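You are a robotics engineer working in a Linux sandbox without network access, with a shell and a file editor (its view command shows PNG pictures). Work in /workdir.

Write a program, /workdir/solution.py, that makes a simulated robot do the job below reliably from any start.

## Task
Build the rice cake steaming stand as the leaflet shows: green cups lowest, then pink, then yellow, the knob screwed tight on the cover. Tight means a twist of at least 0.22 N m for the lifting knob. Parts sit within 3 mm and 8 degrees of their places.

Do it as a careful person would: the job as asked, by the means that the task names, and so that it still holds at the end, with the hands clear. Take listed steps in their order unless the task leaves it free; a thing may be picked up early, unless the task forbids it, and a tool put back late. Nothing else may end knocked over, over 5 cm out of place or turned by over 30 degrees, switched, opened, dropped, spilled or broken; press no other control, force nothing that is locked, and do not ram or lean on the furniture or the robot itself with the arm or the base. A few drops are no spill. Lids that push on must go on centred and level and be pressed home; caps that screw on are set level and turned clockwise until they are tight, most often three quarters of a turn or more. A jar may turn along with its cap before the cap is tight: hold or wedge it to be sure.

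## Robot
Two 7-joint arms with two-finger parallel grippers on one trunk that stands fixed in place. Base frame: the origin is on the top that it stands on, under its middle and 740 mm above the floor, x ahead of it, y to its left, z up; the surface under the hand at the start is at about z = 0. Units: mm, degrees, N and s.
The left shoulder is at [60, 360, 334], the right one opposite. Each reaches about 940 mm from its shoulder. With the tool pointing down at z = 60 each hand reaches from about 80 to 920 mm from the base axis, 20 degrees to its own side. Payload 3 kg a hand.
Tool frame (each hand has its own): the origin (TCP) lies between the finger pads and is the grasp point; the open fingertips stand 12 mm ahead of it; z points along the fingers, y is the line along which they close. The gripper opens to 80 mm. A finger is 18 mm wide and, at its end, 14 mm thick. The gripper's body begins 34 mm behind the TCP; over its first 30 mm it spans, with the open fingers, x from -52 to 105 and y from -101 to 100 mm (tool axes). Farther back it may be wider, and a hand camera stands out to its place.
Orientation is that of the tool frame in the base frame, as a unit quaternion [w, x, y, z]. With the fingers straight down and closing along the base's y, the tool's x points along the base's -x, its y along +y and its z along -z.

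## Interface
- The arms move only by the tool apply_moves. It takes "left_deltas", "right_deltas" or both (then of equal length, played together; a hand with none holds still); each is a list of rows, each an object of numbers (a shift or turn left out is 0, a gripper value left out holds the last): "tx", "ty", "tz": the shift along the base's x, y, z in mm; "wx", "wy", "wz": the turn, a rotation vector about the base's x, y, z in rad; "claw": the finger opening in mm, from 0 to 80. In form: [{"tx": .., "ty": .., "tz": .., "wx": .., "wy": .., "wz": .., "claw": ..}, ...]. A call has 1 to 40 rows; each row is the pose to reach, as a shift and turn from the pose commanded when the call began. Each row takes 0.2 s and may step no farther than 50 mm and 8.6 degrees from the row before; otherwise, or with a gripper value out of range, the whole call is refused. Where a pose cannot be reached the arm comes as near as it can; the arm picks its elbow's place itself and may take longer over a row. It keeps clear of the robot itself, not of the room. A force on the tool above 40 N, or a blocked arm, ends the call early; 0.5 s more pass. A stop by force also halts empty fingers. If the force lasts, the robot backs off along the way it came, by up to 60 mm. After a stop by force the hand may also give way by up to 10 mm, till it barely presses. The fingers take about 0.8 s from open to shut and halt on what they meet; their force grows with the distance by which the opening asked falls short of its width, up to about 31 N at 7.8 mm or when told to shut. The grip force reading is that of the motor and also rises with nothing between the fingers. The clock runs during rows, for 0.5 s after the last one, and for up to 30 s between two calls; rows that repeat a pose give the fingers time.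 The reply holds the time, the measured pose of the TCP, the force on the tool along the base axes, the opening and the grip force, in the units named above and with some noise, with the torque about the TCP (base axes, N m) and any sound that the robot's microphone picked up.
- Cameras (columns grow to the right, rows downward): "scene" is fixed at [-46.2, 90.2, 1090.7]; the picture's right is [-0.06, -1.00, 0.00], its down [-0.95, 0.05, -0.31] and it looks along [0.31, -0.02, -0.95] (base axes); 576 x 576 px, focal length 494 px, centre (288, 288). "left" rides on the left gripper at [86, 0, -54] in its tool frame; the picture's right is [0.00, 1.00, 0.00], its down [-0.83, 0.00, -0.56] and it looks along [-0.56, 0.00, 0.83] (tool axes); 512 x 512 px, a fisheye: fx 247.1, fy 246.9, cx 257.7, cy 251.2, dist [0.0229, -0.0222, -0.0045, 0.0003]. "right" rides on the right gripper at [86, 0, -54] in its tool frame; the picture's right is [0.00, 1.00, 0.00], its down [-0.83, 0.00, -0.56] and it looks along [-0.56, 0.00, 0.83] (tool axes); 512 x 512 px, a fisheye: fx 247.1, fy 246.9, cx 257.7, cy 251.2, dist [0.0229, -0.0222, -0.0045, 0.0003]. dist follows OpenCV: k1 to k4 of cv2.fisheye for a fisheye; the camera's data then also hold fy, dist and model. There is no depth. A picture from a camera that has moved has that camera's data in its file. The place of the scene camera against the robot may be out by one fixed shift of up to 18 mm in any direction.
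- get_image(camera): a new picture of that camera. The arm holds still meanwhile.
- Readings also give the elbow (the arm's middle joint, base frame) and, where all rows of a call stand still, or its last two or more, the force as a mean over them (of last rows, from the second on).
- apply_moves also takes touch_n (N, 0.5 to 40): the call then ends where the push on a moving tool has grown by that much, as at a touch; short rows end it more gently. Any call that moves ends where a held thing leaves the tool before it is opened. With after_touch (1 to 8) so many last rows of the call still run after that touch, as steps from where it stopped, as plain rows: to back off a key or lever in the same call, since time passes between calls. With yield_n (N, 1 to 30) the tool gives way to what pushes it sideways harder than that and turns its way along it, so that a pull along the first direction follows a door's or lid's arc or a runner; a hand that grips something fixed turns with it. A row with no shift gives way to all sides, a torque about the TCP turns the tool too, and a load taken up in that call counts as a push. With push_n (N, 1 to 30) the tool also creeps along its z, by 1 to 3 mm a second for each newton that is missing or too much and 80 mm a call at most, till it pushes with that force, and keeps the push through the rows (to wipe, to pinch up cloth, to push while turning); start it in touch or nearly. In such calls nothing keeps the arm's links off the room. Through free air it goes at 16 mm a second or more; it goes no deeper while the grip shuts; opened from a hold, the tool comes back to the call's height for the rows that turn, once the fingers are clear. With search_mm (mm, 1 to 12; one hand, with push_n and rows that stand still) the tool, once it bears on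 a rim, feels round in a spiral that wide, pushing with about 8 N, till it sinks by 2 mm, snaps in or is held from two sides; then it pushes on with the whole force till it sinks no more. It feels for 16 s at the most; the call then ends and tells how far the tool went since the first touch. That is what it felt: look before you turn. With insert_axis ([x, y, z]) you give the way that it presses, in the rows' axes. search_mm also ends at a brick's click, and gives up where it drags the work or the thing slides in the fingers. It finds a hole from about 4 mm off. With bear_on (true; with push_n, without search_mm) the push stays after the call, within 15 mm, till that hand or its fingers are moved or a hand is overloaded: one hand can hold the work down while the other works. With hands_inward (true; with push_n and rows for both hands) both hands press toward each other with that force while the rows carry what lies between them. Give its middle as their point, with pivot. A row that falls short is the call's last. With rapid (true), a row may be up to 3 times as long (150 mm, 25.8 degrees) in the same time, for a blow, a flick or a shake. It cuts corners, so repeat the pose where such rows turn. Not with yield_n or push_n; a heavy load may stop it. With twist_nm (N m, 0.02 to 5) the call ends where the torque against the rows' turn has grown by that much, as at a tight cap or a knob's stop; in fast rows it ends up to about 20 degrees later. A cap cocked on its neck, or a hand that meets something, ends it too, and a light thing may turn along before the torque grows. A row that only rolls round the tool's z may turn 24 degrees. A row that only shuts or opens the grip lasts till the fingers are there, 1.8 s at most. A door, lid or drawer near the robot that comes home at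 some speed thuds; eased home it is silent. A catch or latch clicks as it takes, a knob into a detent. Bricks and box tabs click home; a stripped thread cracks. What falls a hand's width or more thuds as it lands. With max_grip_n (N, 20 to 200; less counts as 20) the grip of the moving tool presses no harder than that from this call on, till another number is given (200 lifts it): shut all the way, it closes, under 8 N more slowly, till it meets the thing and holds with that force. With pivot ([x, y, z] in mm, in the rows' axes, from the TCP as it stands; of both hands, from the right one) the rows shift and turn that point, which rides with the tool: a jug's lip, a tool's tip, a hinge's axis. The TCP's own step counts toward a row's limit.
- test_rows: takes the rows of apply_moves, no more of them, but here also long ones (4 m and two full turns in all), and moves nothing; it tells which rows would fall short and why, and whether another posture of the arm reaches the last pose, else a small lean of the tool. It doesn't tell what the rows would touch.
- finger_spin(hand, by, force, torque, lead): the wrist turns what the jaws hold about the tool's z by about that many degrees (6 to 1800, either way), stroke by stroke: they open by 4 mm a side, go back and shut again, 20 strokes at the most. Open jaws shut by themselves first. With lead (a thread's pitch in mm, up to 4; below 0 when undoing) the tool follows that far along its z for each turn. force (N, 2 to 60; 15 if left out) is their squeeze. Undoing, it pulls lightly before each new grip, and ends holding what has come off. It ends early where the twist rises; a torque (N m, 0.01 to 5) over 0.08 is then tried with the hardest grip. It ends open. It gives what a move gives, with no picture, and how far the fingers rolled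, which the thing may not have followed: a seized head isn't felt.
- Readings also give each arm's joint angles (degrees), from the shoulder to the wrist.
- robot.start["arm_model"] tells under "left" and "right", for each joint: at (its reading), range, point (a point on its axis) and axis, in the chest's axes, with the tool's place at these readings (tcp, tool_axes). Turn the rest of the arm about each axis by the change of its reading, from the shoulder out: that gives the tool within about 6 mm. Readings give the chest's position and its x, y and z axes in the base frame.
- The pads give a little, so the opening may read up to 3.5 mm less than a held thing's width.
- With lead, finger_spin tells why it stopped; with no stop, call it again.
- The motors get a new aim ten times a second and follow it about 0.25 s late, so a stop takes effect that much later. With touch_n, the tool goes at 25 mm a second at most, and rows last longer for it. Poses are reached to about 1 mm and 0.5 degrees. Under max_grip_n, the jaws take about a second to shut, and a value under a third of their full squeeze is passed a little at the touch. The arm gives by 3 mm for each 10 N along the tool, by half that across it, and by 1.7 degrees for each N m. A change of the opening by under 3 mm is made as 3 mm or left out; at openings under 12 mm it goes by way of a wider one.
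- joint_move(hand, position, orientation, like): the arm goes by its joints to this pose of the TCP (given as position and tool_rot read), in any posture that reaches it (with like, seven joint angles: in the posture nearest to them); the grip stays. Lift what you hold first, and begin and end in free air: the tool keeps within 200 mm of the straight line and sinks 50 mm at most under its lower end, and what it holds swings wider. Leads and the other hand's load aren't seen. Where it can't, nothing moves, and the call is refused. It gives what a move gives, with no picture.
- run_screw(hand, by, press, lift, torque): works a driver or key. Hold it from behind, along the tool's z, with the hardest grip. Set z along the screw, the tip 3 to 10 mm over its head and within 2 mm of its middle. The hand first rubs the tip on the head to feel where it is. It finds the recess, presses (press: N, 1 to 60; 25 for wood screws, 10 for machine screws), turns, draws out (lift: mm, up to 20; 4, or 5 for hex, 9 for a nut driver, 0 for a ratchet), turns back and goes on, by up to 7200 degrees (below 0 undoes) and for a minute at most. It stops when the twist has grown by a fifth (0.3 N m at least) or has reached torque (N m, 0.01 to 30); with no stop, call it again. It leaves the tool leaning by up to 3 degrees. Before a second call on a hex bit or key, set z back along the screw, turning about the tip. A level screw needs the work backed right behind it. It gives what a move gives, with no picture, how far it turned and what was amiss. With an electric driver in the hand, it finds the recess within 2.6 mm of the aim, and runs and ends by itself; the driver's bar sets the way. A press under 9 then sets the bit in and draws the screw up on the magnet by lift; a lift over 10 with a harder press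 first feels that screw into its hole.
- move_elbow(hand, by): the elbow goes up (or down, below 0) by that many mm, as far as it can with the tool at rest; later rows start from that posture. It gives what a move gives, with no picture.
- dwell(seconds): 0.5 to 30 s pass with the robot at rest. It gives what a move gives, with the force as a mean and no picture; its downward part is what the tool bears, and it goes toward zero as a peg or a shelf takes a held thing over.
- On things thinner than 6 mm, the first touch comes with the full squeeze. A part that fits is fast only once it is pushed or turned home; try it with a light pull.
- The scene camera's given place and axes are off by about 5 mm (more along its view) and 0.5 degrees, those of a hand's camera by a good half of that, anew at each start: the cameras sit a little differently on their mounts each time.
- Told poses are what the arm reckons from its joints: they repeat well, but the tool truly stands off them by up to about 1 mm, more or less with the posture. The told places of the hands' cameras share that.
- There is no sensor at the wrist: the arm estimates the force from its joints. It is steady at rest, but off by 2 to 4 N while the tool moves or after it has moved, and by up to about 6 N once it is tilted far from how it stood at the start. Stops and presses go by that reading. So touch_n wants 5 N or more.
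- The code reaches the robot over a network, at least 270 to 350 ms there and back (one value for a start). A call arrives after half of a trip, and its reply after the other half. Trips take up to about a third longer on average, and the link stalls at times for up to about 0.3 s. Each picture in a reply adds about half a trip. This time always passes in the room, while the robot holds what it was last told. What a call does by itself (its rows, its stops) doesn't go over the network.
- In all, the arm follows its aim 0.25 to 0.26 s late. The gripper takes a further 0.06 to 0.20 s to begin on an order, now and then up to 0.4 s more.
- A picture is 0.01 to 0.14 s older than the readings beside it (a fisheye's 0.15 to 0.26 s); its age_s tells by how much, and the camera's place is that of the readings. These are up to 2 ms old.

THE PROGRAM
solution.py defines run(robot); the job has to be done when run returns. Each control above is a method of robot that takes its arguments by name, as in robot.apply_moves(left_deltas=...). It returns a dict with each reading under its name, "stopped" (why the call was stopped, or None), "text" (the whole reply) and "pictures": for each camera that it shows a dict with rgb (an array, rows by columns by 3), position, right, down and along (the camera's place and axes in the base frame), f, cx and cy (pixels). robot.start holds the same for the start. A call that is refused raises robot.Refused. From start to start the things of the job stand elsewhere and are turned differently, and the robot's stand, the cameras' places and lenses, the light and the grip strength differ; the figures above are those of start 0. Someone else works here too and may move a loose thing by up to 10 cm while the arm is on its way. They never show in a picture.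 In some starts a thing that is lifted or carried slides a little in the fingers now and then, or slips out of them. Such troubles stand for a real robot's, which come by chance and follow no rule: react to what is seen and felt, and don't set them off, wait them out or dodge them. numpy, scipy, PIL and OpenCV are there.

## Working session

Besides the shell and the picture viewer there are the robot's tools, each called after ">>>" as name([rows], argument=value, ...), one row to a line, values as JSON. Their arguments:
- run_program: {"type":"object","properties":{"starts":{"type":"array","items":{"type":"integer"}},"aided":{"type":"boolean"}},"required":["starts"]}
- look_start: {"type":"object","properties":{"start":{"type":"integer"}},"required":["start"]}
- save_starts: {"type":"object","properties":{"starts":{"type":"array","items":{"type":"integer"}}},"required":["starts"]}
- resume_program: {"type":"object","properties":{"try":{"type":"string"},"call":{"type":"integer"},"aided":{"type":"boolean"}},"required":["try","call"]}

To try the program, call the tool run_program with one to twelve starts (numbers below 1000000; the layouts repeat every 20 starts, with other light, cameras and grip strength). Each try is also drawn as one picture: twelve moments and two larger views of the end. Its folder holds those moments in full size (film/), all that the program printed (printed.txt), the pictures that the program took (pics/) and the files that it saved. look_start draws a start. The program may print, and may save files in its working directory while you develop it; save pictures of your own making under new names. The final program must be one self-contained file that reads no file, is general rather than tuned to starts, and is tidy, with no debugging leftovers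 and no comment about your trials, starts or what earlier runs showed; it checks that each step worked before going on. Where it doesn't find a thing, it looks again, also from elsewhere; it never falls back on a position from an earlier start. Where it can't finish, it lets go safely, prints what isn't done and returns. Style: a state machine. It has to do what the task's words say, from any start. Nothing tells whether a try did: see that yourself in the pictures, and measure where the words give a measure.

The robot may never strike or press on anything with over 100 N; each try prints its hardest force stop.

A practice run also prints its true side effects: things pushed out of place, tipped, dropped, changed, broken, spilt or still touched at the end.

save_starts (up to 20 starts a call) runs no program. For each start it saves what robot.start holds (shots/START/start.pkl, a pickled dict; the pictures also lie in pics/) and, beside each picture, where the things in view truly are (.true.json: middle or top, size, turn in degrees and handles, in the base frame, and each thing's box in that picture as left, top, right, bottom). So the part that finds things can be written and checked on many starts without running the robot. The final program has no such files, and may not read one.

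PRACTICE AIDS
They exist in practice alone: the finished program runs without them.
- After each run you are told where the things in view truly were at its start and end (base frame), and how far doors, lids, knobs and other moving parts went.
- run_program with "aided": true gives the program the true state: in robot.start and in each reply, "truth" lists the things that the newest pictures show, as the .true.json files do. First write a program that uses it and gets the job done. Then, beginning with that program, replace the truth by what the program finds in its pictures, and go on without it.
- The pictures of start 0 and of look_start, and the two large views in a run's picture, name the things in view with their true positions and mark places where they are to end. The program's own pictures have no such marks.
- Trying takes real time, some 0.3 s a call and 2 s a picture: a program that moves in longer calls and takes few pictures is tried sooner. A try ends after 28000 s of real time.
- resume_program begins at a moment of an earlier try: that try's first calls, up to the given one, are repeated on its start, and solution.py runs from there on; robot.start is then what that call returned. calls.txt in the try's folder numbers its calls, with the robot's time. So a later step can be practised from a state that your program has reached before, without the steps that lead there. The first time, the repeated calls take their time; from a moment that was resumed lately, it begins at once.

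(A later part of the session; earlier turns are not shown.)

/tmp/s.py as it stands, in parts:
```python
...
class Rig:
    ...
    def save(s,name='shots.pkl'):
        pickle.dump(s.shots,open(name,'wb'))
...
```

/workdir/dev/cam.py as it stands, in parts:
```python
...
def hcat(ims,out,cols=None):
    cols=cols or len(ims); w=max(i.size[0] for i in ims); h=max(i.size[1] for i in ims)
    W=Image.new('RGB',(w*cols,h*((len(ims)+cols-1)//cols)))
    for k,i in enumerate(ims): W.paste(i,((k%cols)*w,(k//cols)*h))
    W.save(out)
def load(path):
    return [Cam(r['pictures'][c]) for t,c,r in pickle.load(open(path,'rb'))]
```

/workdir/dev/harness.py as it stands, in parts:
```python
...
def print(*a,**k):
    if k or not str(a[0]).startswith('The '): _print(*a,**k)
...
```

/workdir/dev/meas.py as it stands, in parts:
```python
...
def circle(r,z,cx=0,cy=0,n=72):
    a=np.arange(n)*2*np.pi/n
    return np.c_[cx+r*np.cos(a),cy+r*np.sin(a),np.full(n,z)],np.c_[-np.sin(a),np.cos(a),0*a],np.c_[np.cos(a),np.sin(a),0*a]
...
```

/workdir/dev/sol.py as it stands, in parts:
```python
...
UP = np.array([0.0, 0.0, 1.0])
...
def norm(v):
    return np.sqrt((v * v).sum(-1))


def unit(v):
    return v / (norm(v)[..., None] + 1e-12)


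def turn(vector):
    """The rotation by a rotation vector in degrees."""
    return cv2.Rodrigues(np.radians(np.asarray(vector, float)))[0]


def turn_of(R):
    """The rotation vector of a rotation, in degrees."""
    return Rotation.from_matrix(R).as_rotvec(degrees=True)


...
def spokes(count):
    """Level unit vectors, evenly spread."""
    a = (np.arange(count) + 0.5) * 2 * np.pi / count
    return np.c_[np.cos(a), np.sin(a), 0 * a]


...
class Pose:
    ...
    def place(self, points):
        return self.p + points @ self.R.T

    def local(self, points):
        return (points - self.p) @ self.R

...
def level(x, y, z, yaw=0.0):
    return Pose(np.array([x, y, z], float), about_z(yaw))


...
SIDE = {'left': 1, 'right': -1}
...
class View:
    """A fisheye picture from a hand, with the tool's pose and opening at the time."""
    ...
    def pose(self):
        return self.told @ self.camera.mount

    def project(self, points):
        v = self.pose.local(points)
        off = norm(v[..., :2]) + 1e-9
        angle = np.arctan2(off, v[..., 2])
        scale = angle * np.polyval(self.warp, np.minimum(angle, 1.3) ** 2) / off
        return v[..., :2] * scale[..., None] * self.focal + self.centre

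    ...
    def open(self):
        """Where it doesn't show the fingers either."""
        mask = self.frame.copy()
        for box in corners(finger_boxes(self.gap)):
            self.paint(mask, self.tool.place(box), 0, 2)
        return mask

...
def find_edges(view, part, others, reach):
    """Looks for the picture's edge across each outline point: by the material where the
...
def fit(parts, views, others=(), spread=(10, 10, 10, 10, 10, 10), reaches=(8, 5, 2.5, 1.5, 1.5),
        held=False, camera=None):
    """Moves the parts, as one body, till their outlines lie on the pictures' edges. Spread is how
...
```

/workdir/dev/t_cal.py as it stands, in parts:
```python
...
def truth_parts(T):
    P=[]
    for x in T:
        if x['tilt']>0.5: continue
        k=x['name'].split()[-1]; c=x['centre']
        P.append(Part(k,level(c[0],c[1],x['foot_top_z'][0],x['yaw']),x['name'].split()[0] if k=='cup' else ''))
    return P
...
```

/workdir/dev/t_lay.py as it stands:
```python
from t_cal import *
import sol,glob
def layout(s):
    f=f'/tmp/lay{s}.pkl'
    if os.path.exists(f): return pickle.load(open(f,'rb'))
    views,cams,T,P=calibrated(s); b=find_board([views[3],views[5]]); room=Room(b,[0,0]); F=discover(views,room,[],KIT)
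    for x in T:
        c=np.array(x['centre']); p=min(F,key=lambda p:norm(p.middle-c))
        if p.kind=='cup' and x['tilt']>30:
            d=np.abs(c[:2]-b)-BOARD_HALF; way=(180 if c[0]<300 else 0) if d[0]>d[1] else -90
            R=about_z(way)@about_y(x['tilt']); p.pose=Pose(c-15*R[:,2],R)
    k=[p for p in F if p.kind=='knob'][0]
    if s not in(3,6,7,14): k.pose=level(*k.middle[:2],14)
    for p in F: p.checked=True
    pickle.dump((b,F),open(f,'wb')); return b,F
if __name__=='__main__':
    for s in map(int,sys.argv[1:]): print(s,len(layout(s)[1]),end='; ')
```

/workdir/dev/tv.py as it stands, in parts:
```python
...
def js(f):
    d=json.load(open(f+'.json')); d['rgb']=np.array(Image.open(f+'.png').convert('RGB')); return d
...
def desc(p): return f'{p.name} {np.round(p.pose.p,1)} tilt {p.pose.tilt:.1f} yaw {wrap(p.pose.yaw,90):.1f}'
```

```bash
cd /workdir/dev; cat src/60_job.py; cat t_plan.py t_cal.py tv.py data.py; ls /workdir /workdir/runs
```

```text
# ---------------------------------------------------------------- the job

PATIENCE = 9                    # setbacks that are put up with for one part
LOOSELY = (16, 10, 6, 3.5, 2.5, 1.5, 1.5)       # reaches, in pixels, to follow a part that has moved


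class Job:
    """The state machine: each state is a method that gives the next one."""

    def __init__(self, robot):
        readings = dict(robot.start)
        self.hands = {name: Hand(robot, name, readings) for name in SIDE}
        self.room = Room((374, 50), robot.start['pictures']['scene']['position'], doubt=200)
        self.stack, self.loose = [], []         # the parts on the stand, and the others
        self.hand = self.hands['left']          # the hand at work
        self.part = self.reach = None
        self.calibrated = False
        self.setbacks = 0
        self.dice = np.random.default_rng(0)

    def run(self, state):
        while state:
            try:
                state = state()
            except Setback as setback:
                print(f'Setback: {setback}.')
                self.setbacks += 1
                state = self.recover if self.setbacks <= PATIENCE else self.give_up

    # ------------------------------------------------------------ moving about

    @property
    def parts(self):
        return self.stack + self.loose

    def other(self, hand):
        return self.hands['left' if hand.name == 'right' else 'right']

    def nearest_hands(self, point):
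        return sorted(self.hands.values(), key=lambda hand: norm(point - SHOULDER[hand.name]))

    def obstacles(self, hand, parts, gap, load=None, now=False):
        """What is in a hand's way, with the other arm where it waits, or where it is now."""
        other = self.other(hand)
        joints = other.joints if now or other.home is None else other.home
        return Obstacles(self.room, parts, other.name, joints, gap, load)

    def travel(self, hand, joints):
        self.hand = hand
        obstacles = self.obstacles(hand, self.parts, hand.gap, hand.load, now=True)
        hand.travel(find_route(hand, obstacles, joints, self.dice))

    def park(self, hand):
        if hand.home is None:
            options = [Reach([Pose(SHOULDER[hand.name] + about_z(way) @ [380, 0, 30], tool_axes(way))], -abs(way))
                       for way in SIDE[hand.name] * np.arange(-15, 76, 15)]
            reach = best_reach(hand, self.obstacles(hand, [], 80), options, 25, 50)
            if not reach:
                raise Setback(f'the {hand.name} arm has no place to wait')
            hand.home = reach.joints
        if norm(hand.tool.p - forward(hand.name, hand.home)[0]) > 20:
            self.travel(hand, hand.home)

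    def begin(self, hand, reach):
        """Takes a hand to the first pose of a reach, with the other arm out of the way."""
        self.park(self.other(hand))
        self.travel(hand, reach.joints)

    def view_of(self, hands, point, distance, heading, lean):
        """Takes a picture of a point, about from the given distance and side."""
        def cost(other_heading, other_lean):
            return abs(other_heading - heading) + 2 * abs(other_lean - lean)

        for hand, farther in itertools.product(hands, (1, 1.3)):
            options = viewpoints(point, distance * farther, heading + np.arange(-180, 180, 15),
                                 lean + np.array([0, -12, 12]), cost)
            reach = best_reach(hand, self.obstacles(hand, self.parts, hand.gap), options, 15, 30)
            if reach:
                self.begin(hand, reach)
                return hand.look()
        raise Setback('no place was found to look from')

    def placing_obstacles(self, hand, load):
        """A load is made to fit what it goes on, which therefore is no obstacle."""
        beside = [part for part in self.stack if part.kind != 'tier'] if load.kind == 'cup' else []
        return self.obstacles(hand, self.loose + beside, OPENING[load.kind], load)

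    # ------------------------------------------------------------ keeping track

    def sight_load(self, hand, view):
        """Measures how the load sits in the fingers."""
        part = hand.carried
        fit([part], [view], (), (5, 1, 5, 1, 8, 8), LOOSELY, held=True)
        if part.kind == 'cover':
            bore_yaw(part, [view], ())
            fit([part], [view], (), (1, 1, 1, 1, 1, 4), (1.5, 1.5), held=True)
        if mark(part, [view], ()) < 0.3:
            raise Setback(f'the {part.name} is not seen in the fingers')
        hand.load.pose = view.tool.inverse() @ part.pose

    def sight_stand(self, views, others):
        """Follows the stand by its top plate and what is on it."""
        top = max(index for index, part in enumerate(self.stack) if part.kind in FLAT)
        lead, before = self.stack[top], self.stack[top].pose
        fit(self.stack[top:], views, others, (6, 6, 1, 0.3, 0.3, 6), LOOSELY[1:])
        if mark(lead, views, others) < 0.25:
            raise Setback('the stand is not where it was')
        for part in self.stack[:top]:
            part.pose += (lead.pose.p - before.p) * [1, 1, 0]

    def sight_rod(self, view, others):
        base = self.stack[0]
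        fit([base], [view], others, (1.5, 1.5, 0.5, 0.05, 0.05, 3), (2.5, 2.5, 1.5, 1.5))

    def find_placed(self, views, places):
        """Counts the next part as done if the views show it in one of the places."""
        kind, colour = LEAFLET[len(self.stack)]
        for place in places:
            part = Part(kind, place, colour, True)
            fit([part], views, self.parts, (2, 2, 5, 4, 4, 5), LOOSELY[2:])
            off = place.local(part.pose.p)
            if mark(part, views, self.parts) > 0.45 and norm(off[:2]) < 3.5 and abs(off[2]) < 4 and part.pose.tilt < 7:
                part.pose = level(*part.pose.p[:2], place.p[2], part.pose.yaw)
                self.stack.append(part)
                self.setbacks = 0
                print(f'The {part.name} is in place.')
                return True
        return False

    # ------------------------------------------------------------ states: getting to know the scene

    def clear(self):
        """Takes the hands up and back from wherever they start."""
        hands = sorted(self.hands.values(), key=lambda hand: -SIDE[hand.name] * hand.tool.p[1])
        for hand in hands:
            x, y, z = hand.tool.p
            hand.slide(Pose(np.array([min(x, 460), y + 40 * SIDE[hand.name], max(z, 340)]), hand.tool.R))
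        for hand in hands[::-1] if self.setbacks % 2 else hands:
            self.park(hand)
        return self.orient

    def orient(self):
        """Finds the board, which tells where the furniture is, and the stand's base on it."""
        views = []
        for hand in self.hands.values():
            y = SIDE[hand.name] * 110 + self.dice.uniform(-30, 30) * min(self.setbacks, 3)
            views.append(self.view_of([hand], np.array([526, y, BOARD_TOP]), 420, 0, -10))
            hand.camera.balance(views[-1])
        board = find_board(views)
        if board is None:
            raise Setback('the board is not in sight')
        room = Room(board, self.room.tripod)
        self.stack = discover(views, room, [], LEAFLET[:1])
        if not self.stack:
            raise Setback('the base is not in sight')
        self.room = room
        for hand in self.hands.values():
            hand.home = None
        return self.calibrate

    def calibrate(self):
        """Learns how each camera sits on its mount from a round of looks at the base."""
        base = self.stack[0]
        for hand in (self.hand, self.other(self.hand)):
            facing = bearing(base.pose.p - SHOULDER[hand.name]) * 0.5
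            views = [self.view_of([hand], base.pose.p + 60 * UP, distance, facing + side, lean)
                     for side, lean, distance in ((-85, 5, 300), (-40, -30, 290), (0, 15, 330), (40, -15, 270), (85, 5, 300))]
            base.pose = level(*base.pose.p[:2], BOARD_TOP, base.pose.yaw)
            fit([base], views, (), (10, 10, 0.5, 0.1, 0.1, 0.1), LOOSELY, camera=hand.camera)
            bore_yaw(base, views, ())
            fit([base], views, (), (3, 3, 0.5, 0.1, 0.1, 5), (2.5, 1.5, 1.5), camera=hand.camera)
            if mark(base, views, ()) < 0.6:
                self.stack, hand.camera.mount = [], Camera().mount
                raise Setback('the base is not where it was')
        self.calibrated = True
        return self.survey

    def survey(self):
        """Looks over the whole bench; from other places each time that this has to be repeated."""
        views, stray = [], min(self.setbacks, 4) / 4
        for offset in SIDE[self.hand.name] * np.array([430, 150, -150, -430]):
            point = np.r_[self.room.board + [152, offset] + stray * self.dice.uniform(-90, 50, 2), BOARD_TOP]
            hands = [self.hands['left' if offset > 0 else 'right']]
            views.append(self.view_of(hands, point, 420, stray * self.dice.uniform(-50, 50), -10))
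        self.loose = []
        self.sight_stand(best_views(views, self.stack[0].middle, 2), self.stack)
        if len(self.stack) > 1 or self.setbacks:
            kind = LEAFLET[len(self.stack)][0]
            if kind != 'knob':
                self.find_placed(best_views(views, self.stack[-1].middle, 2), next_places(self.stack, kind))
        self.loose = discover(views, self.room, self.stack, LEAFLET[len(self.stack):])
        return self.choose

    # ------------------------------------------------------------ states: one part

    def choose(self):
        """Settles which part is taken next, with which hand and in which hold."""
        sort = LEAFLET[len(self.stack)]
        parts = [part for part in self.loose if part.sort == sort]
        if not parts:
            raise Setback(f'no {" ".join(sort[::-1]).strip()} is in sight')
        parts.sort(key=lambda part: (not part.checked or part.pose.tilt > 15, norm(part.pose.p - self.stack[0].pose.p)))
        for holds, self.part in itertools.product((working_holds, shifting_holds), parts):
            if not self.part.checked:
                return self.inspect
            others = [part for part in self.parts if part is not self.part]
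            for hand in self.nearest_hands(self.part.middle):
                self.reach = best_reach(hand, self.obstacles(hand, others, OPENING[sort[0]]), holds(self.part))
                if self.reach and (holds is shifting_holds or self.can_place(hand, others)):
                    self.park(self.other(hand))
                    self.hand = hand
                    return self.approach
        raise Setback(f'no {parts[0].name} can be reached')

    def can_place(self, hand, others):
        load = replace(self.part, pose=self.reach.aim.inverse())
        self.loose.remove(self.part)
        reach = best_reach(hand, self.placing_obstacles(hand, load), placings(load, self.stack))
        self.loose.append(self.part)
        return reach

    def inspect(self):
        """Looks closely from two sides to tell which way a part lies."""
        part, hands = self.part, self.nearest_hands(self.part.middle)
        others = [other for other in self.parts if other is not part]
        facing = bearing(part.middle - SHOULDER[hands[0].name])
        views = [self.view_of(hands, part.middle, 170, facing + side, -8) for side in (-55, 55)]
        floors = floors_at(part.middle, self.room, others, 20)
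        found, sureness = identify(*part.sort, part.middle, views, others, floors, sure=1)
        if sureness < 0.45:
            raise Setback(f'the {part.name} is not where it was')
        part.pose, part.checked = levelled(found, floors).pose, True
        return self.choose

    def approach(self):
        """Goes above the part and makes sure that it and its neighbours are still there."""
        hand, part = self.hand, self.part
        hand.grip(OPENING[part.kind])
        self.begin(hand, self.reach)
        view = hand.look()
        others = [other for other in self.parts if other is not part]
        tipping = 0.5 if part.pose.tilt < 0.1 else 2
        fit([part], [view], others, (6, 6, 1.5 * tipping, tipping, tipping, 5), LOOSELY)
        if mark(part, [view], others) < 0.4:
            raise Setback(f'the {part.name} is not where it was')
        for other in self.loose:
            if other is not part and norm(other.middle - part.middle) < 200 and missing(other, view, self.parts):
                raise Setback(f'the {other.name} is not where it was')
        tool = part.pose @ self.reach.aim
        if norm(tool.p - self.reach.path[-1].p) > 6:
            return self.choose
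        self.reach.path[-1] = tool
        return self.grasp

    def grasp(self):
        hand, part = self.hand, self.part
        above, tool = self.reach.path
        if hand.slide(tool, 8, touch_n=9) and hand.tool.p[2] > tool.p[2] + 3:
            raise Setback(f'the fingers met something above the {part.name}')
        hand.arrived(tool)
        hand.grip(0, max_grip_n=20 if part.kind == 'cup' else 200)
        if abs(hand.gap - HOLD_WIDTH[part.kind]) > 3:
            raise Setback(f'the fingers missed the {part.name}')
        pose = hand.tool.inverse() @ part.pose
        pose = Pose(pose.p, swing(pose.axis, unit(pose.axis * [1, 0, 1])) @ pose.R)
        hand.load = replace(part, pose=Pose(pose.p * [1, 0, 1], pose.R))
        self.loose.remove(part)
        hand.go(above)
        return self.carry

    def carry(self):
        """Brings the load to the stand and measures both in one picture."""
        hand, load = self.hand, self.hand.load
        obstacles = self.placing_obstacles(hand, load)
        planned = best_reach(hand, obstacles, placings(load, self.stack))
        if not planned:
            return self.put_aside
        self.begin(hand, planned)
        view = hand.look()
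        self.sight_load(hand, view)
        others = [*self.parts, hand.carried]
        self.sight_stand([view], others)
        if load.kind in PLATES:
            self.sight_rod(view, others)
        self.reach = min(placings(load, self.stack), default=None, key=lambda reach: (
            norm(reach.path[0].p - hand.tool.p) + norm(turn_of(reach.path[0].R @ hand.tool.R.T))))
        if (not self.reach or norm(self.reach.path[0].p - hand.tool.p) > 12
                or norm(turn_of(self.reach.path[0].R @ hand.tool.R.T)) > 15
                or clearance(self.placing_obstacles(hand, load), self.reach.path) < 1.5):
            self.setbacks += 0.25
            return self.carry
        return {'cup': self.seat, 'knob': self.screw}.get(load.kind, self.thread)

    def seat(self):
        """Lowers a cup into its seat."""
        hand, work = self.hand, self.reach.path[-1]
        hand.go(work + 22 * UP)
        hand.slide(work + -0.5 * UP, 4, touch_n=7)
        if hand.tool.p[2] > work.p[2] + 3:
            raise Setback('the cup did not go into its seat')
        return self.release

    def thread(self):
        """Lowers a plate over the rod, as far as the gripper's palm lets it."""
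        hand = self.hand
        above, work = self.reach.path[-2:]
        hand.go(above)
        hand.go(above + -12 * UP)
        hand.slide(above + -36 * UP, 2.5, touch_n=7)
        if hand.tool.p[2] < above.p[2] - 33:
            hand.slide(work, 5, touch_n=12)
        if hand.tool.p[2] > work.p[2] + 3:
            raise Setback(f'the {hand.load.name} did not go over the rod')
        return self.release

    def release(self):
        hand = self.hand
        hand.grip(OPENING[hand.load.kind])
        hand.load = None
        hand.go(self.reach.path[-2])
        if not self.find_placed([hand.look()], [self.reach.aim]):
            raise Setback('the part does not sit in its place')
        return self.choose

    def put_aside(self):
        """Puts the load down on the board, as nearly upright as can be, to take it anew."""
        hand, load = self.hand, self.hand.load
        obstacles = self.obstacles(hand, self.parts, OPENING[load.kind], load)
        reach = best_reach(hand, obstacles, free_places(load, self.room, self.parts))
        if not reach:
            raise Setback(f'there is no place to put the {load.name} down')
        self.begin(hand, reach)
        self.sight_load(hand, hand.look())
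        hand.slide(hand.tool + (BOARD_TOP - hand.carried.underside()) * UP, 5, touch_n=6)
        hand.grip(OPENING[load.kind])
        self.loose.append(replace(hand.carried, checked=False))
        hand.load = None
        hand.go(reach.path[0])
        self.setbacks += 0.5
        return self.choose

    # ------------------------------------------------------------ states: the end

    def screw(self):
        return None

    def recover(self):
        """Gets the hand clear after a setback, and picks the job up from what is known."""
        hand = self.hand
        if hand.load and abs(hand.gap - HOLD_WIDTH[hand.load.kind]) > 3:
            hand.load = None
        if not hand.load and hand.gap < 50:
            hand.grip(hand.gap + 14)
        self.rise(hand)
        if hand.load:
            return self.carry
        if not self.stack:
            return self.clear
        return self.survey if self.calibrated else self.calibrate

    def rise(self, hand):
        lowest = self.obstacles(hand, [], hand.gap, hand.load).lowest(hand.tool)
        goal = HEADROOM + 6
        if self.stack and norm((hand.tool.p - self.stack[0].pose.p)[:2]) < 30:
            goal = BOARD_TOP + HEIGHT['base'] + 16
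        elif self.stack and norm((hand.tool.p - self.stack[0].pose.p)[:2]) < 70:
            goal = max(goal, self.stack[-1].pose.p[2] + 55)
        if lowest < goal:
            hand.slide(hand.tool + (goal - lowest) * UP, 15)

    def give_up(self):
        print('Not done:', ', '.join(' '.join(sort[::-1]).strip() for sort in LEAFLET[len(self.stack):]))


def run(robot):
    job = Job(robot)
    job.run(job.clear)
from t_lay import *
class Fake:
    class Refused(Exception): pass
    def __init__(s,start): s.start=start; s.r=dict(start); s.n=0; s.trav=0
    def put(s,h,q):
        p,R=forward(h,q)[:2]; s.trav+=np.abs(q-s.r[h+'_joint angles']).max(); s.n+=1
        s.r.update({h+'_position':p,h+'_tool_rot':np.roll(Rotation.from_matrix(R).as_quat(),1),h+'_joint angles':q}); return dict(s.r,stopped=None)
    def joint_move(s,hand,like,**k): return s.put(hand,np.array(like))
    def apply_moves(s,**k):
        h='left' if 'left_deltas' in k else 'right'; row=k[h+'_deltas'][-1]; H=s.job.hands[h]
        if 'claw' in row:
            s.n+=1; s.r[h+'_finger_gap']=row['claw'] or HOLD_WIDTH[s.job.part.kind]; return dict(s.r,stopped=None)
        T=H.tool; T=Pose(T.p+[row['tx'],row['ty'],row['tz']],turn(np.degrees([row['wx'],row['wy'],row['wz']]))@T.R)
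        Q=inverse(h,T)
        if not len(Q): return dict(s.r,stopped=None)
        return s.put(h,Q[norm(Q-H.joints).argmin()])
sol.Hand.look=lambda s:None
sol.fit=lambda *a,**k:None; sol.mark=lambda *a:1; sol.missing=lambda *a:False; sol.bore_yaw=lambda *a:None
class J(Job):
    def sight_load(s,*a): pass
    def orient(s):
        for hand in s.hands.values(): s.view_of([hand], np.array([526, SIDE[hand.name]*110, BOARD_TOP]), 420, 0, -10)
        s.room=Room(s.b,s.room.tripod); s.stack=[p for p in s.F if p.kind=='base']
        for h in s.hands.values(): h.home=None
        return s.calibrate
    def survey(s):
        sol.discover=lambda *a:list(s.keep); sol.best_views=lambda *a:[]
        s.keep=s.loose or [p for p in s.F if p.kind!='base']; s.find_placed=lambda *a:False
        r=Job.survey(s); del s.find_placed; return r
    def inspect(s):
        sol.identify=lambda *a,**k:(s.part,1); return Job.inspect(s)
    def grasp(s):
        s.notes.append(f'{s.hand.name[0]}{s.reach.cost:.0f}'); return Job.grasp(s)
    def carry(s):
        r=Job.carry(s)
        if r==s.put_aside: s.notes[-1]+=f'[shift {desc(s.part)}]'
        return r
    def screw(s): s.stack.append(s.hand.load); return None
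sol.print=lambda *a:(print('   ',len(job.stack),*a) if not a[0].startswith('The') else None)
for s in map(int,sys.argv[1:]):
    d=pickle.load(open(f'/workdir/shots/{s}/start.pkl','rb')); r=Fake(d); job=r.job=J(r); job.b,job.F=layout(s); job.notes=[]
    for p in job.F: p.checked=p.kind in FLAT or (p.kind=='cup' and p.pose.tilt<5)
    t=time.time(); job.run(job.clear)
    print(s,len(job.stack),f'{time.time()-t:.0f}s calls {r.n} trav {r.trav:.0f}',*job.notes,flush=True)
from t_find import *
import os
def truth_parts(T):
    P=[]
    for x in T:
        if x['tilt']>0.5: continue
        k=x['name'].split()[-1]; c=x['centre']
        P.append(Part(k,level(c[0],c[1],x['foot_top_z'][0],x['yaw']),x['name'].split()[0] if k=='cup' else ''))
    return P
def calibrated(s):
    views,cams,T=load_survey(s); P=truth_parts(T)
    f=f'/tmp/cal{s}.pkl'
    if os.path.exists(f):
        for h,m in pickle.load(open(f,'rb')).items(): cams[h].mount=Pose(*m)
    else:
        for h,c in cams.items():
            fit(P,[v for v in views if v.camera is c],P,(.3,.3,.3,.01,.01,.01),(12,8,5,3.5,2.5,1.5,1.5),camera=c)
        pickle.dump({h:(c.mount.p,c.mount.R) for h,c in cams.items()},open(f,'wb'))
    return views,cams,T,P
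if __name__=='__main__':
  for s in range(20):
    views,cams,T,P=calibrated(s)
    print(s,*[f'{np.round(c.mount.p,1)} {np.round(turn_of(c.mount.R),2)}' for c in cams.values()])
from sol import *
import pickle,json
from PIL import Image
from cam import hcat
from data import survey,SY
_u,_,_v=np.linalg.svd(np.array([[0,-.83,-.56],[1,0,0],[0,-.56,.83]])); RC=_u@_v
def mkview(pic,camera,gap=80):
    v=View(pic,camera,None,gap); R=v.told.R@RC.T; v.tool=Pose(v.told.p-R@CAMERA_AT,R); return v
def js(f):
    d=json.load(open(f+'.json')); d['rgb']=np.array(Image.open(f+'.png').convert('RGB')); return d
def shots(run): return [r['pictures'][c] for t,c,r in pickle.load(open(f'/workdir/runs/{run}/shots.pkl','rb'))]
def draw(view,parts,others=(),held=False,size=500,crop=True,tint=None,gamma=1):
    U=[trace(view,p,others,held) for p in parts]
    u=np.concatenate([t[2] for t in U]+[np.zeros((0,2))]); e=np.concatenate([t[4] for t in U]+[np.zeros(0,bool)])
    if crop and len(u): lo=u.min(0)-10; sz=(u.max(0)-u.min(0)).max()+20
    else: lo=np.zeros(2); sz=512
    sc=size/sz
    src=(255*(view.rgb/255)**gamma).astype(np.uint8) if tint is None else np.repeat((view.tint(tint)*255).astype(np.uint8)[...,None],3,2)
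    im=cv2.warpAffine(src,np.array([[sc,0,-lo[0]*sc],[0,sc,-lo[1]*sc]]),(size,size),flags=cv2.INTER_CUBIC)
    for a,b in zip(u,e): cv2.circle(im,tuple(np.round((a-lo)*sc).astype(int)),1,(255,0,255) if b else (0,120,255),-1)
    return Image.fromarray(im)
def desc(p): return f'{p.name} {np.round(p.pose.p,1)} tilt {p.pose.tilt:.1f} yaw {wrap(p.pose.yaw,90):.1f}'
import pickle,glob,numpy as np
def survey(s):
    f=glob.glob(f'/workdir/runs/00[89]_start{s}/shots.pkl')[0]
    S=pickle.load(open(f,'rb'))
    T={}
    for t,c,r in S:
        for x in r['truth']: T[(x['name'],tuple(x['centre']))]=x
    return [(c,r['pictures'][c]) for t,c,r in S],list(T.values())
SY={0:100,1:50,2:-50,3:50,4:50,5:-130,6:100,7:250,8:-50,9:-50,10:-50,11:50,12:-50,13:50,14:0,15:50,16:150,17:-50,18:50,19:-50}
/workdir:
dev
pics
runs
shots
solution.py
start0

/workdir/runs:
002_start4
003_start0
004_start0
005_start0
006_start0
007_start0
008_start0
008_start1
008_start2
008_start3
008_start4
008_start5
008_start6
008_start7
008_start8
008_start9
009_start10
009_start11
009_start12
009_start13
009_start14
009_start15
009_start16
009_start17
009_start18
009_start19
010_start0
010_start19
010_start2
```

```bash
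cd /workdir/dev; sed -i 's/def draw(view,parts,others=(),held=False,/def draw(view,parts,others=(),/; s/trace(view,p,others,held)/trace(view,p,others)/' tv.py; cat t_find.py t_lay.py; ls ../runs/010_start0 ../runs/010_start0/pics | head -50; sed 's/np.float64//g' ../runs/010_start0/log.txt | cut -c1-220 | head -70
```

```text
from tv import *
import time,sys
KIT=[('base','')]+[('tier','')]*3+[('cover',''),('knob','')]+[('cup',c) for c in COLOURS for _ in range(4)]
def load_survey(s):
    V,T=survey(s); cams={'left':Camera(),'right':Camera()}
    views=[mkview(p,cams[h]) for h,p in V[:6]]
    cams['left'].balance(views[3]); cams['right'].balance(views[5])
    return views,cams,T
if __name__=='__main__':
  for s in map(int,sys.argv[1:]):
    views,cams,T=load_survey(s); t=time.time()
    cams["left"].mount=Pose(np.zeros(3),np.eye(3))
    b=find_board([views[3],views[5]]); room=Room(b,[0,0]); F=discover(views,room,[],KIT); dt=time.time()-t
    out=[]
    for x in T:
        c=np.array(x['centre']); m=[p for p in F if p.kind==x['name'].split()[-1] and (p.kind!='cup' or p.colour==x['name'].split()[0])]
        p=min(m,key=lambda p:norm(p.middle-c),default=None)
        if p is None or norm(p.middle-c)>12 or abs(p.pose.tilt-x['tilt'])>8 or p.mark<.6: out.append(f"{x['name']} {c} t{x['tilt']} -> {desc(p) if p else None} {p.mark if p else 0:.2f}")
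    print(s,b-[0,SY[s]],len(F),f'{dt:.1f}s',[f'{desc(p)} {p.mark:.2f}' for p in F if p.kind in('base','knob')],*out,sep=' | ',flush=True)
from t_cal import *
import sol,glob
def layout(s):
    f=f'/tmp/lay{s}.pkl'
    if os.path.exists(f): return pickle.load(open(f,'rb'))
    views,cams,T,P=calibrated(s); b=find_board([views[3],views[5]]); room=Room(b,[0,0]); F=discover(views,room,[],KIT)
    for x in T:
        c=np.array(x['centre']); p=min(F,key=lambda p:norm(p.middle-c))
        if p.kind=='cup' and x['tilt']>30:
            d=np.abs(c[:2]-b)-BOARD_HALF; way=(180 if c[0]<300 else 0) if d[0]>d[1] else -90
            R=about_z(way)@about_y(x['tilt']); p.pose=Pose(c-15*R[:,2],R)
    k=[p for p in F if p.kind=='knob'][0]
    if s not in(3,6,7,14): k.pose=level(*k.middle[:2],14)
    for p in F: p.checked=True
    pickle.dump((b,F),open(f,'wb')); return b,F
if __name__=='__main__':
    for s in map(int,sys.argv[1:]): print(s,len(layout(s)[1]),end='; ')
../runs/010_start0:
calls.txt
film
film.png
log.txt
looks.pkl
pics
printed.txt
solution.py
states.pkl

../runs/010_start0/pics:
000_left.json
000_left.png
000_right.json
000_right.png
000_scene.json
000_scene.png
007_left.json
007_left.png
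011_right.json
011_right.png
016_right.json
016_right.png
019_right.json
019_right.png
021_right.json
021_right.png
024_right.json
024_right.png
026_right.json
026_right.png
033_left.json
033_left.png
036_left.json
036_left.png
038_left.json
038_left.png
041_left.json
041_left.png
043_left.json
043_left.png
047_left.json
047_left.png
050_left.json
050_left.png
055_right.json
055_right.png
058_right.json
058_right.png
--- clear @0 step 0
1 1s apply r {'tx': -14.8, 'ty': -40.0} -> [459.9, -276.7, 356.8] [4, -26, 7, 141, 4, 64, 9] g 80.1 F [-1.1, -0.2, -0.2] T 0.1
2 3s apply l {'tx': -87.4, 'ty': 40.0, 'tz': 15.1} -> [459.1, 209.2, 339.9] [17, -21, 4, 140, 2, 61, 19] g 80.1 F [2.3, -1.5, 1.2] T -0.01
3 4s joint r [6, -32, 8, 144, 5, 67, -4] -> [426.8, -261.8, 363.6] [6, -32, 8, 145, 4, 67, -4] g 80.1 F [0.6, -0.1, -0.8] T -0.18
4 6s joint l [-25, -31, -4, 145, -2, 67, 2] -> [389.0, 550.3, 364.3] [-26, -31, -4, 144, -2, 67, 2] g 80.1 F [1.4, -2.5, 2.5] T 0.02
--- orient @4 step 0
5 9s joint l [-3, -15, 33, 131, 13, 71, 23] -> [430.6, 110.7, 329.2] [-3, -15, 33, 131, 14, 71, 23] g 80.1 F [2.5, -0.8, 0.8] T 0.03
6 look left
7 13s joint l [-25, -31, -4, 145, -2, 67, 2] -> [389.5, 549.6, 363.7] [-26, -31, -3, 145, -2, 67, 2] g 80.1 F [1.9, -0.2, 0.6] T 0.03
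8 15s joint r [11, -13, 20, 131, 10, 70, 26] -> [430.1, -109.6, 329.2] [10, -13, 21, 131, 10, 70, 26] g 80.1 F [0.6, -0.9, -0.8] T 0.06
9 look right
--- calibrate @9 step 1
10 18s joint l [-70, -31, -4, 145, -2, 67, 2] -> [158.5, 727.0, 363.9] [-71, -31, -4, 144, -2, 67, 2] g 80.1 F [2.8, -2.2, 2.8] T 0.06
11 20s joint r [45, -9, 8, 133, 2, 59, 57] -> [344.1, 16.8, 296.7] [43, -9, 10, 133, 2, 59, 56] g 80.1 F [0.5, -0.4, 1.0] T 0.06
12 22s joint r [80, -4, -6, 135, -7, 49, 88] -> [203.3, 113.8, 260.8] [74, -4, 0, 135, -7, 49, 88] g 80.1 F [0.2, -0.7, 0.0] T -0.03
13 look right
14 25s joint r [49, 9, 2, 116, 27, 73, 48] -> [327.8, 94.3, 273.6] [50, 9, 2, 116, 27, 73, 48] g 80.1 F [0.0, -0.2, -0.3] T -0.04
15 look right
16 28s joint r [50, -20, 20, 146, 7, 50, 34] -> [206.7, 41.3, 288.3] [50, -20, 20, 146, 6, 51, 34] g 80.1 F [0.0, 0.1, 0.1] T 0.04
17 look right
18 30s joint r [45, 5, 18, 122, -4, 68, -6] -> [296.1, 80.6, 254.4] [48, 5, 15, 122, -4, 68, -6] g 80.1 F [0.5, -0.8, 0.3] T -0.02
19 look right
20 33s joint r [46, -9, 5, 141, 7, 46, -70] -> [344.4, 9.9, 261.4] [43, -9, 9, 141, 8, 46, -70] g 80.1 F [-0.8, -0.8, 0.2] T -0.18
21 look right
    mark[calibrate] 1.00 base [304.9, 101.1, 14.0] t0.0 y-2.4
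22 37s joint r [-6, -20, 8, 143, 6, 57, -37] -> [486.7, -331.8, 316.6] [-5, -20, 8, 143, 6, 57, -37] g 80.1 F [-0.1, 0.5, -0.1] T -0.01
23 40s joint r [-54, -32, 8, 144, 5, 67, -4] -> [328.5, -628.8, 363.7] [-53, -32, 7, 144, 4, 67, -4] g 80.1 F [1.2, 0.9, -0.1] T -0.02
24 43s joint l [-19, -34, -4, 155, 1, 59, -40] -> [388.3, 492.6, 312.2] [-19, -34, -4, 154, 0, 59, -39] g 80.1 F [1.5, 0.4, 0.4] T -0.05
25 45s joint l [32, -37, -4, 165, 3, 51, -81] -> [335.7, 194.5, 261.2] [32, -37, -4, 165, 3, 51, -80] g 80.1 F [2.6, 0.3, 1.4] T 0.15
26 look left
27 49s joint l [39, -6, 12, 132, -5, 83, -11] -> [317.4, 77.1, 273.4] [37, -6, 13, 132, -5, 83, -11] g 80.1 F [1.4, 1.5, 0.8] T 0.03
28 look left
29 52s joint l [46, -58, 12, 172, 10, 64, 25] -> [203.7, 144.9, 288.2] [45, -59, 13, 172, 11, 64, 24] g 80.1 F [3.0, -1.7, 2.0] T -0.07
30 look left
31 54s joint l [10, -29, 34, 154, 32, 64, 38] -> [286.4, 95.9, 254.7] [9, -30, 34, 154, 32, 64, 38] g 80.1 F [-0.3, -0.4, 0.7] T -0.03
32 look left
33 58s joint l [29, -29, 35, 154, 15, 53, 98] -> [237.4, 29.4, 260.8] [28, -29, 36, 154, 15, 53, 98] g 80.1 F [1.3, 0.8, 0.6] T 0.01
34 look left
    mark[calibrate] 1.00 base [303.8, 101.1, 14.1] t0.1 y1.3
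    cpu 1.7
    [2.2 1.3 5.2] [-0.14  0.07  0.18] [ 1.2  1.1 15.5] [ 0.34 -0.08 -0.08] base [303.8, 101.1, 14.1] t0.1 y1.3
--- survey @34 step 1
35 61s joint l [21, -26, 2, 146, -1, 63, 44] -> [417.6, 213.2, 325.6] [21, -27, 2, 146, -1, 63, 44] g 80.1 F [1.5, -1.3, -0.1] T -0.16
36 63s joint l [14, -24, -33, 138, -16, 73, -9] -> [427.1, 517.1, 329.5] [12, -24, -31, 138, -15, 73, -10] g 80.1 F [1.7, -2.2, 0.0] T -0.17
37 look left
38 66s joint l [39, -24, -20, 140, -5, 71, 23] -> [427.0, 237.0, 329.7] [37, -23, -18, 140, -4, 71, 22] g 80.1 F [1.9, 0.5, 0.4] T 0.09
39 look left
40 70s joint l [-17, -27, -11, 143, -3, 69, 12] -> [398.4, 540.6, 347.8] [-17, -28, -11, 143, -3, 69, 12] g 80.1 F [2.1, -2.5, 0.7] T 0.01
41 72s joint l [-70, -31, -4, 145, -2, 67, 2] -> [158.6, 727.1, 363.6] [-71, -31, -4, 145, -2, 67, 2] g 80.1 F [1.7, -1.9, 1.1] T -0.13
42 76s joint r [3, -9, 32, 127, 11, 70, 30] -> [427.5, -63.4, 329.2] [1, -10, 34, 127, 12, 70, 30] g 80.1 F [-0.4, -0.2, -0.3] T -0.16
43 look right
44 79s joint r [-1, -25, 3, 143, 2, 72, 1] -> [427.8, -343.2, 329.2] [-1, -25, 3, 143, 2, 72, 1] g 80.1 F [0.3, -0.1, 0.5] T 0.02
45 look right
    mark[sight_stand] 1.00 base [305.3, 102.2, 13.6] t0.3 y-0.5
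    cpu 7.5
```

```bash
cd /workdir/dev; cat > lk.py <<'EOF'
from tv import *
import sol,glob,sys,os
def stream(f):
    with open(f,'rb') as o:
        while True:
            try: yield pickle.load(o)
            except EOFError: return
def rundir(r): return glob.glob(f'/workdir/runs/{r}')[0]
def looks(run):
    d=rundir(run); pics=sorted(f[:-4] for f in glob.glob(d+'/pics/*.png') if '/000_' not in f); out=[]
    for (n,state,cam,blob,truth),f in zip(stream(d+'/looks.pkl'),pics):
        job=pickle.loads(blob); h=job.hands[cam]; assert f.endswith(cam)
        v=View(js(f),h.camera,h.tool,h.gap); v.n,v.state,v.hand,v.job,v.truth,v.h=n,state,cam,job,truth,h; out.append(v)
    return out
def states(run): return [(n,name,clock,pickle.loads(b)) for n,name,clock,b in stream(rundir(run)+'/states.pkl')]
EOF
cat > t_cal2.py <<'EOF'
from lk import *
from t_cal import truth_parts
for run in ['010_start0','010_start2','010_start19']:
    L=looks(run); T={}
    for v in L:
        for x in v.truth: T[(x['name'],tuple(x['centre']))]=x
    P=truth_parts(T.values())
    for h in SIDE:
        V=[v for v in L if v.hand==h]; cam=V[-1].camera
        for v in V: v.camera=cam
        m0=cam.mount; base=V[-1].job.stack[0]
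        print(run,h,'cal',np.round(m0.p,1),np.round(turn_of(m0.R),2))
        fit([base],V,(),(3,3,.5,.1,.1,5),(3.5,2.5,1.5,1.5),camera=cam); print('   all views',np.round(cam.mount.p,1),np.round(turn_of(cam.mount.R),2),desc(base))
        P=truth_parts(T.values())
        fit(P,V,P+[base],(.01,.01,.01,.001,.001,.001),(3.5,2.5,1.5,1.5,1.5),camera=cam); print('   truth    ',np.round(cam.mount.p,1),np.round(turn_of(cam.mount.R),2))
        P=truth_parts(T.values()); p0=P[0].pose
        fit(P,V,P+[base],(3,3,3,.1,.1,.1),(3.5,2.5,1.5,1.5,1.5),camera=cam); print('   truth free',np.round(cam.mount.p,1),np.round(turn_of(cam.mount.R),2),np.round(P[0].pose.p-p0.p,1))
        fit([base],V,P,(3,3,3,1,1,5),(3.5,2.5,1.5,1.5)); print('      base',desc(base))
        # edge residuals
        for v in V[1:6]:
            pts,pl=find_edges(v,base,P,2.5); e=(pl*(pts-v.pose.p)).sum(1); loc=base.pose.local(pts); k=(norm(loc[:,:2])>50)
            out=unit(loc*[1,1,0])@base.pose.R.T; dr=-e/(pl*out).sum(1); near=(out@unit((v.pose.p-base.pose.p)*[1,1,0]))
            print('      dr far/side/near',[round(float(np.median(dr[k&m])),2) for m in (near<-.5,np.abs(near)<.5,near>.5) if (k&m).any()],end='')
        print()
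EOF
python3 t_cal2.py
```

```text
010_start0 left cal [2.2 1.3 5.2] [-0.14  0.07  0.18]
   all views [2.6 2.8 4. ] [ 0.14 -0.02  0.2 ] base [303.7 101.2  13.9] tilt 0.1 yaw 0.2
   truth     [2.3 2.9 2.5] [-0.08 -0.04  0.09]
   truth free [1.9 1.8 2.1] [-0.08  0.06  0.16] [-1.   0.8  0.4]
      base base [303.6 101.   14.6] tilt 0.1 yaw 1.7
      dr far/side/near [-0.21, 0.1, 1.08]      dr far/side/near [0.25, 0.28, 0.24]      dr far/side/near [0.21, 0.39, 1.3]      dr far/side/near [0.36, 0.22, 0.62]      dr far/side/near [0.47, 0.7, 1.27]
010_start0 right cal [ 1.2  1.1 15.5] [ 0.34 -0.08 -0.08]
   all views [ 0.2  0.8 14.7] [ 0.27  0.1  -0.27] base [305.  101.1  14.1] tilt 0.1 yaw -0.9
   truth     [ 1.6 -0.8 12.3] [ 0.05 -0.3  -0.09]
   truth free [ 1.6 -0.4 12.8] [ 0.08 -0.17 -0.14] [-0.4  1.1 -0.3]
      base base [305.1 101.2  14.4] tilt 0.2 yaw -3.2
      dr far/side/near [0.21, 0.55, 1.14]      dr far/side/near [0.22, 0.25, 0.5]      dr far/side/near [0.17, 0.55, 1.15]      dr far/side/near [-0.15, 0.36, 0.92]      dr far/side/near [0.35, 0.43, 1.0]
010_start2 left cal [-0.7 -0.5  7.4] [0.27 0.3  0.07]
   all views [0.7 2.4 6.2] [0.74 0.04 0.26] base [305.5 -49.7  14.2] tilt 0.1 yaw 0.1
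   truth     [ 0.3 -1.7  3.7] [0.09 0.05 0.22]
   truth free [ 0.8 -1.4  3.4] [ 0.08 -0.01  0.17] [ 0.1 -0.  -0. ]
      base base [305.4 -49.7  15.1] tilt 0.1 yaw 0.8
      dr far/side/near [0.12, 0.51, 1.1]      dr far/side/near [0.26, 0.44, 0.34]      dr far/side/near [0.47, 0.86, 1.19]      dr far/side/near [0.26, 0.25, 1.04]      dr far/side/near [0.24, 0.51, 1.56]
010_start2 right cal [ 1.   0.1 -0.8] [-0.19  0.34 -0.28]
   all views [ 0.7  2.7 -2.7] [ 0.22  0.39 -0.16] base [304.4 -50.2  14.2] tilt 0.0 yaw 1.3
   truth     [ 1.9  3.3 -4.4] [ 0.19  0.18 -0.1 ]
   truth free [ 2.2  2.3 -3.9] [ 0.19  0.14 -0.12] [-0.9 -0.2 -0.9]
      base base [304.2 -50.2  14.3] tilt 0.2 yaw 0.4
      dr far/side/near [0.34, 0.54, 1.03]      dr far/side/near [0.05, 0.17, 0.45]      dr far/side/near [0.01, 0.38, 1.36]      dr far/side/near [0.08, 0.25, 0.66]      dr far/side/near [0.27, 0.24, 1.12]
010_start19 left cal [-0.  -6.3  8.3] [-0.15  0.28  0.1 ]
   all views [ 0.8 -2.9  6. ] [0.41 0.12 0.11] base [306.2 -49.8  14.4] tilt 0.1 yaw 2.3
   truth     [ 0.4 -5.7  4.9] [0.07 0.15 0.13]
   truth free [ 0.5 -4.6  5.2] [0.15 0.19 0.  ] [ 1.4  0.  -0.3]
      base base [306.3 -49.8  14.5] tilt 0.1 yaw 1.7
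      dr far/side/near [0.47, 0.32, 0.5]      dr far/side/near [0.2, 0.36, 0.46]      dr far/side/near [0.19, 0.38, 1.13]      dr far/side/near [0.44, 0.38, 0.53]      dr far/side/near [0.35, 0.54, 1.36]
010_start19 right cal [-3.9 -0.5 -1.3] [ 0.03 -0.09  0.04]
   all views [-4.3  1.8 -3. ] [ 0.4  -0.04 -0.08] base [304.8 -49.8  14.6] tilt 0.0 yaw 1.4
   truth     [-3.3  1.1 -4.5] [ 0.26 -0.24  0.01]
   truth free [-3.   0.8 -4.3] [ 0.26 -0.24  0.  ] [-0.3  0.3 -0.1]
      base base [304.7 -49.7  14.8] tilt 0.1 yaw 0.2
      dr far/side/near [0.05, 0.47, 1.43]      dr far/side/near [-0.1, 0.18, 0.74]      dr far/side/near [0.6, 0.51, 1.03]      dr far/side/near [0.1, 0.37, 0.54]      dr far/side/near [0.03, 0.36, 1.26]
```

```bash
cd /workdir/dev; cat > t_b.py <<'EOF'
from lk import *
L=looks('010_start0'); V=[v for v in L if v.hand=='right']; cam=V[-1].camera
for v in V: v.camera=cam
cam.mount=Pose(np.array([1.6,-.8,12.3]),turn([.05,-.3,-.09])); base=V[-1].job.stack[0]; base.pose=level(305,100.5,14,0)
ims=[]
for v in (V[3],V[1],V[2]):
    c=v.project(base.pose.p+10*UP); sz=130; sc=520/sz
    lo=c-sz/2; im=cv2.warpAffine(v.rgb.astype(np.uint8),np.array([[sc,0,-lo[0]*sc],[0,sc,-lo[1]*sc]]),(520,520),flags=cv2.INTER_CUBIC)
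    for z,col in((7,(255,0,255)),(0,(0,255,255))):
        for p in v.project(base.pose.place(60.5*spokes(36)+z*UP)): cv2.circle(im,tuple(np.round((p-lo)*sc).astype(int)),1,col,-1)
    ims.append(Image.fromarray(im))
hcat(ims).save('/tmp/a.png')
EOF
python3 t_b.py
```

```text
Traceback (most recent call last):
  File "/workdir/dev/t_b.py", line 12, in <module>
    hcat(ims).save('/tmp/a.png')
    ~~~~^^^^^
TypeError: hcat() missing 1 required positional argument: 'out'
```

View /tmp/a.png

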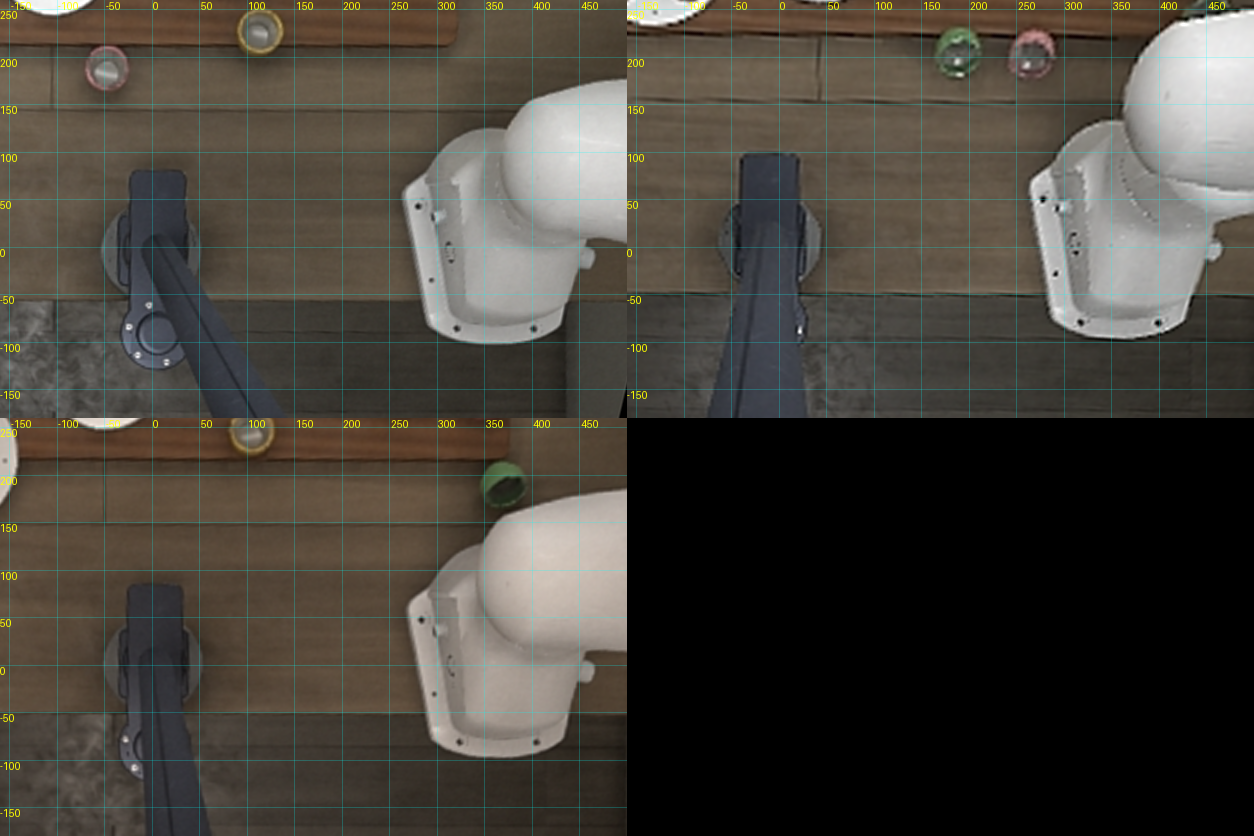

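```bash
cd /workdir/dev; grep -n "def hcat" -A8 cam.py; sed -i "s|hcat(ims).save('/tmp/a.png')|hcat(ims,'/tmp/a.png')|" t_b.py; python3 t_b.py
```

```text
36:def hcat(ims,out,cols=None):
37-    cols=cols or len(ims); w=max(i.size[0] for i in ims); h=max(i.size[1] for i in ims)
38-    W=Image.new('RGB',(w*cols,h*((len(ims)+cols-1)//cols)))
39-    for k,i in enumerate(ims): W.paste(i,((k%cols)*w,(k//cols)*h))
40-    W.save(out)
41-def load(path):
42-    return [Cam(r['pictures'][c]) for t,c,r in pickle.load(open(path,'rb'))]
```

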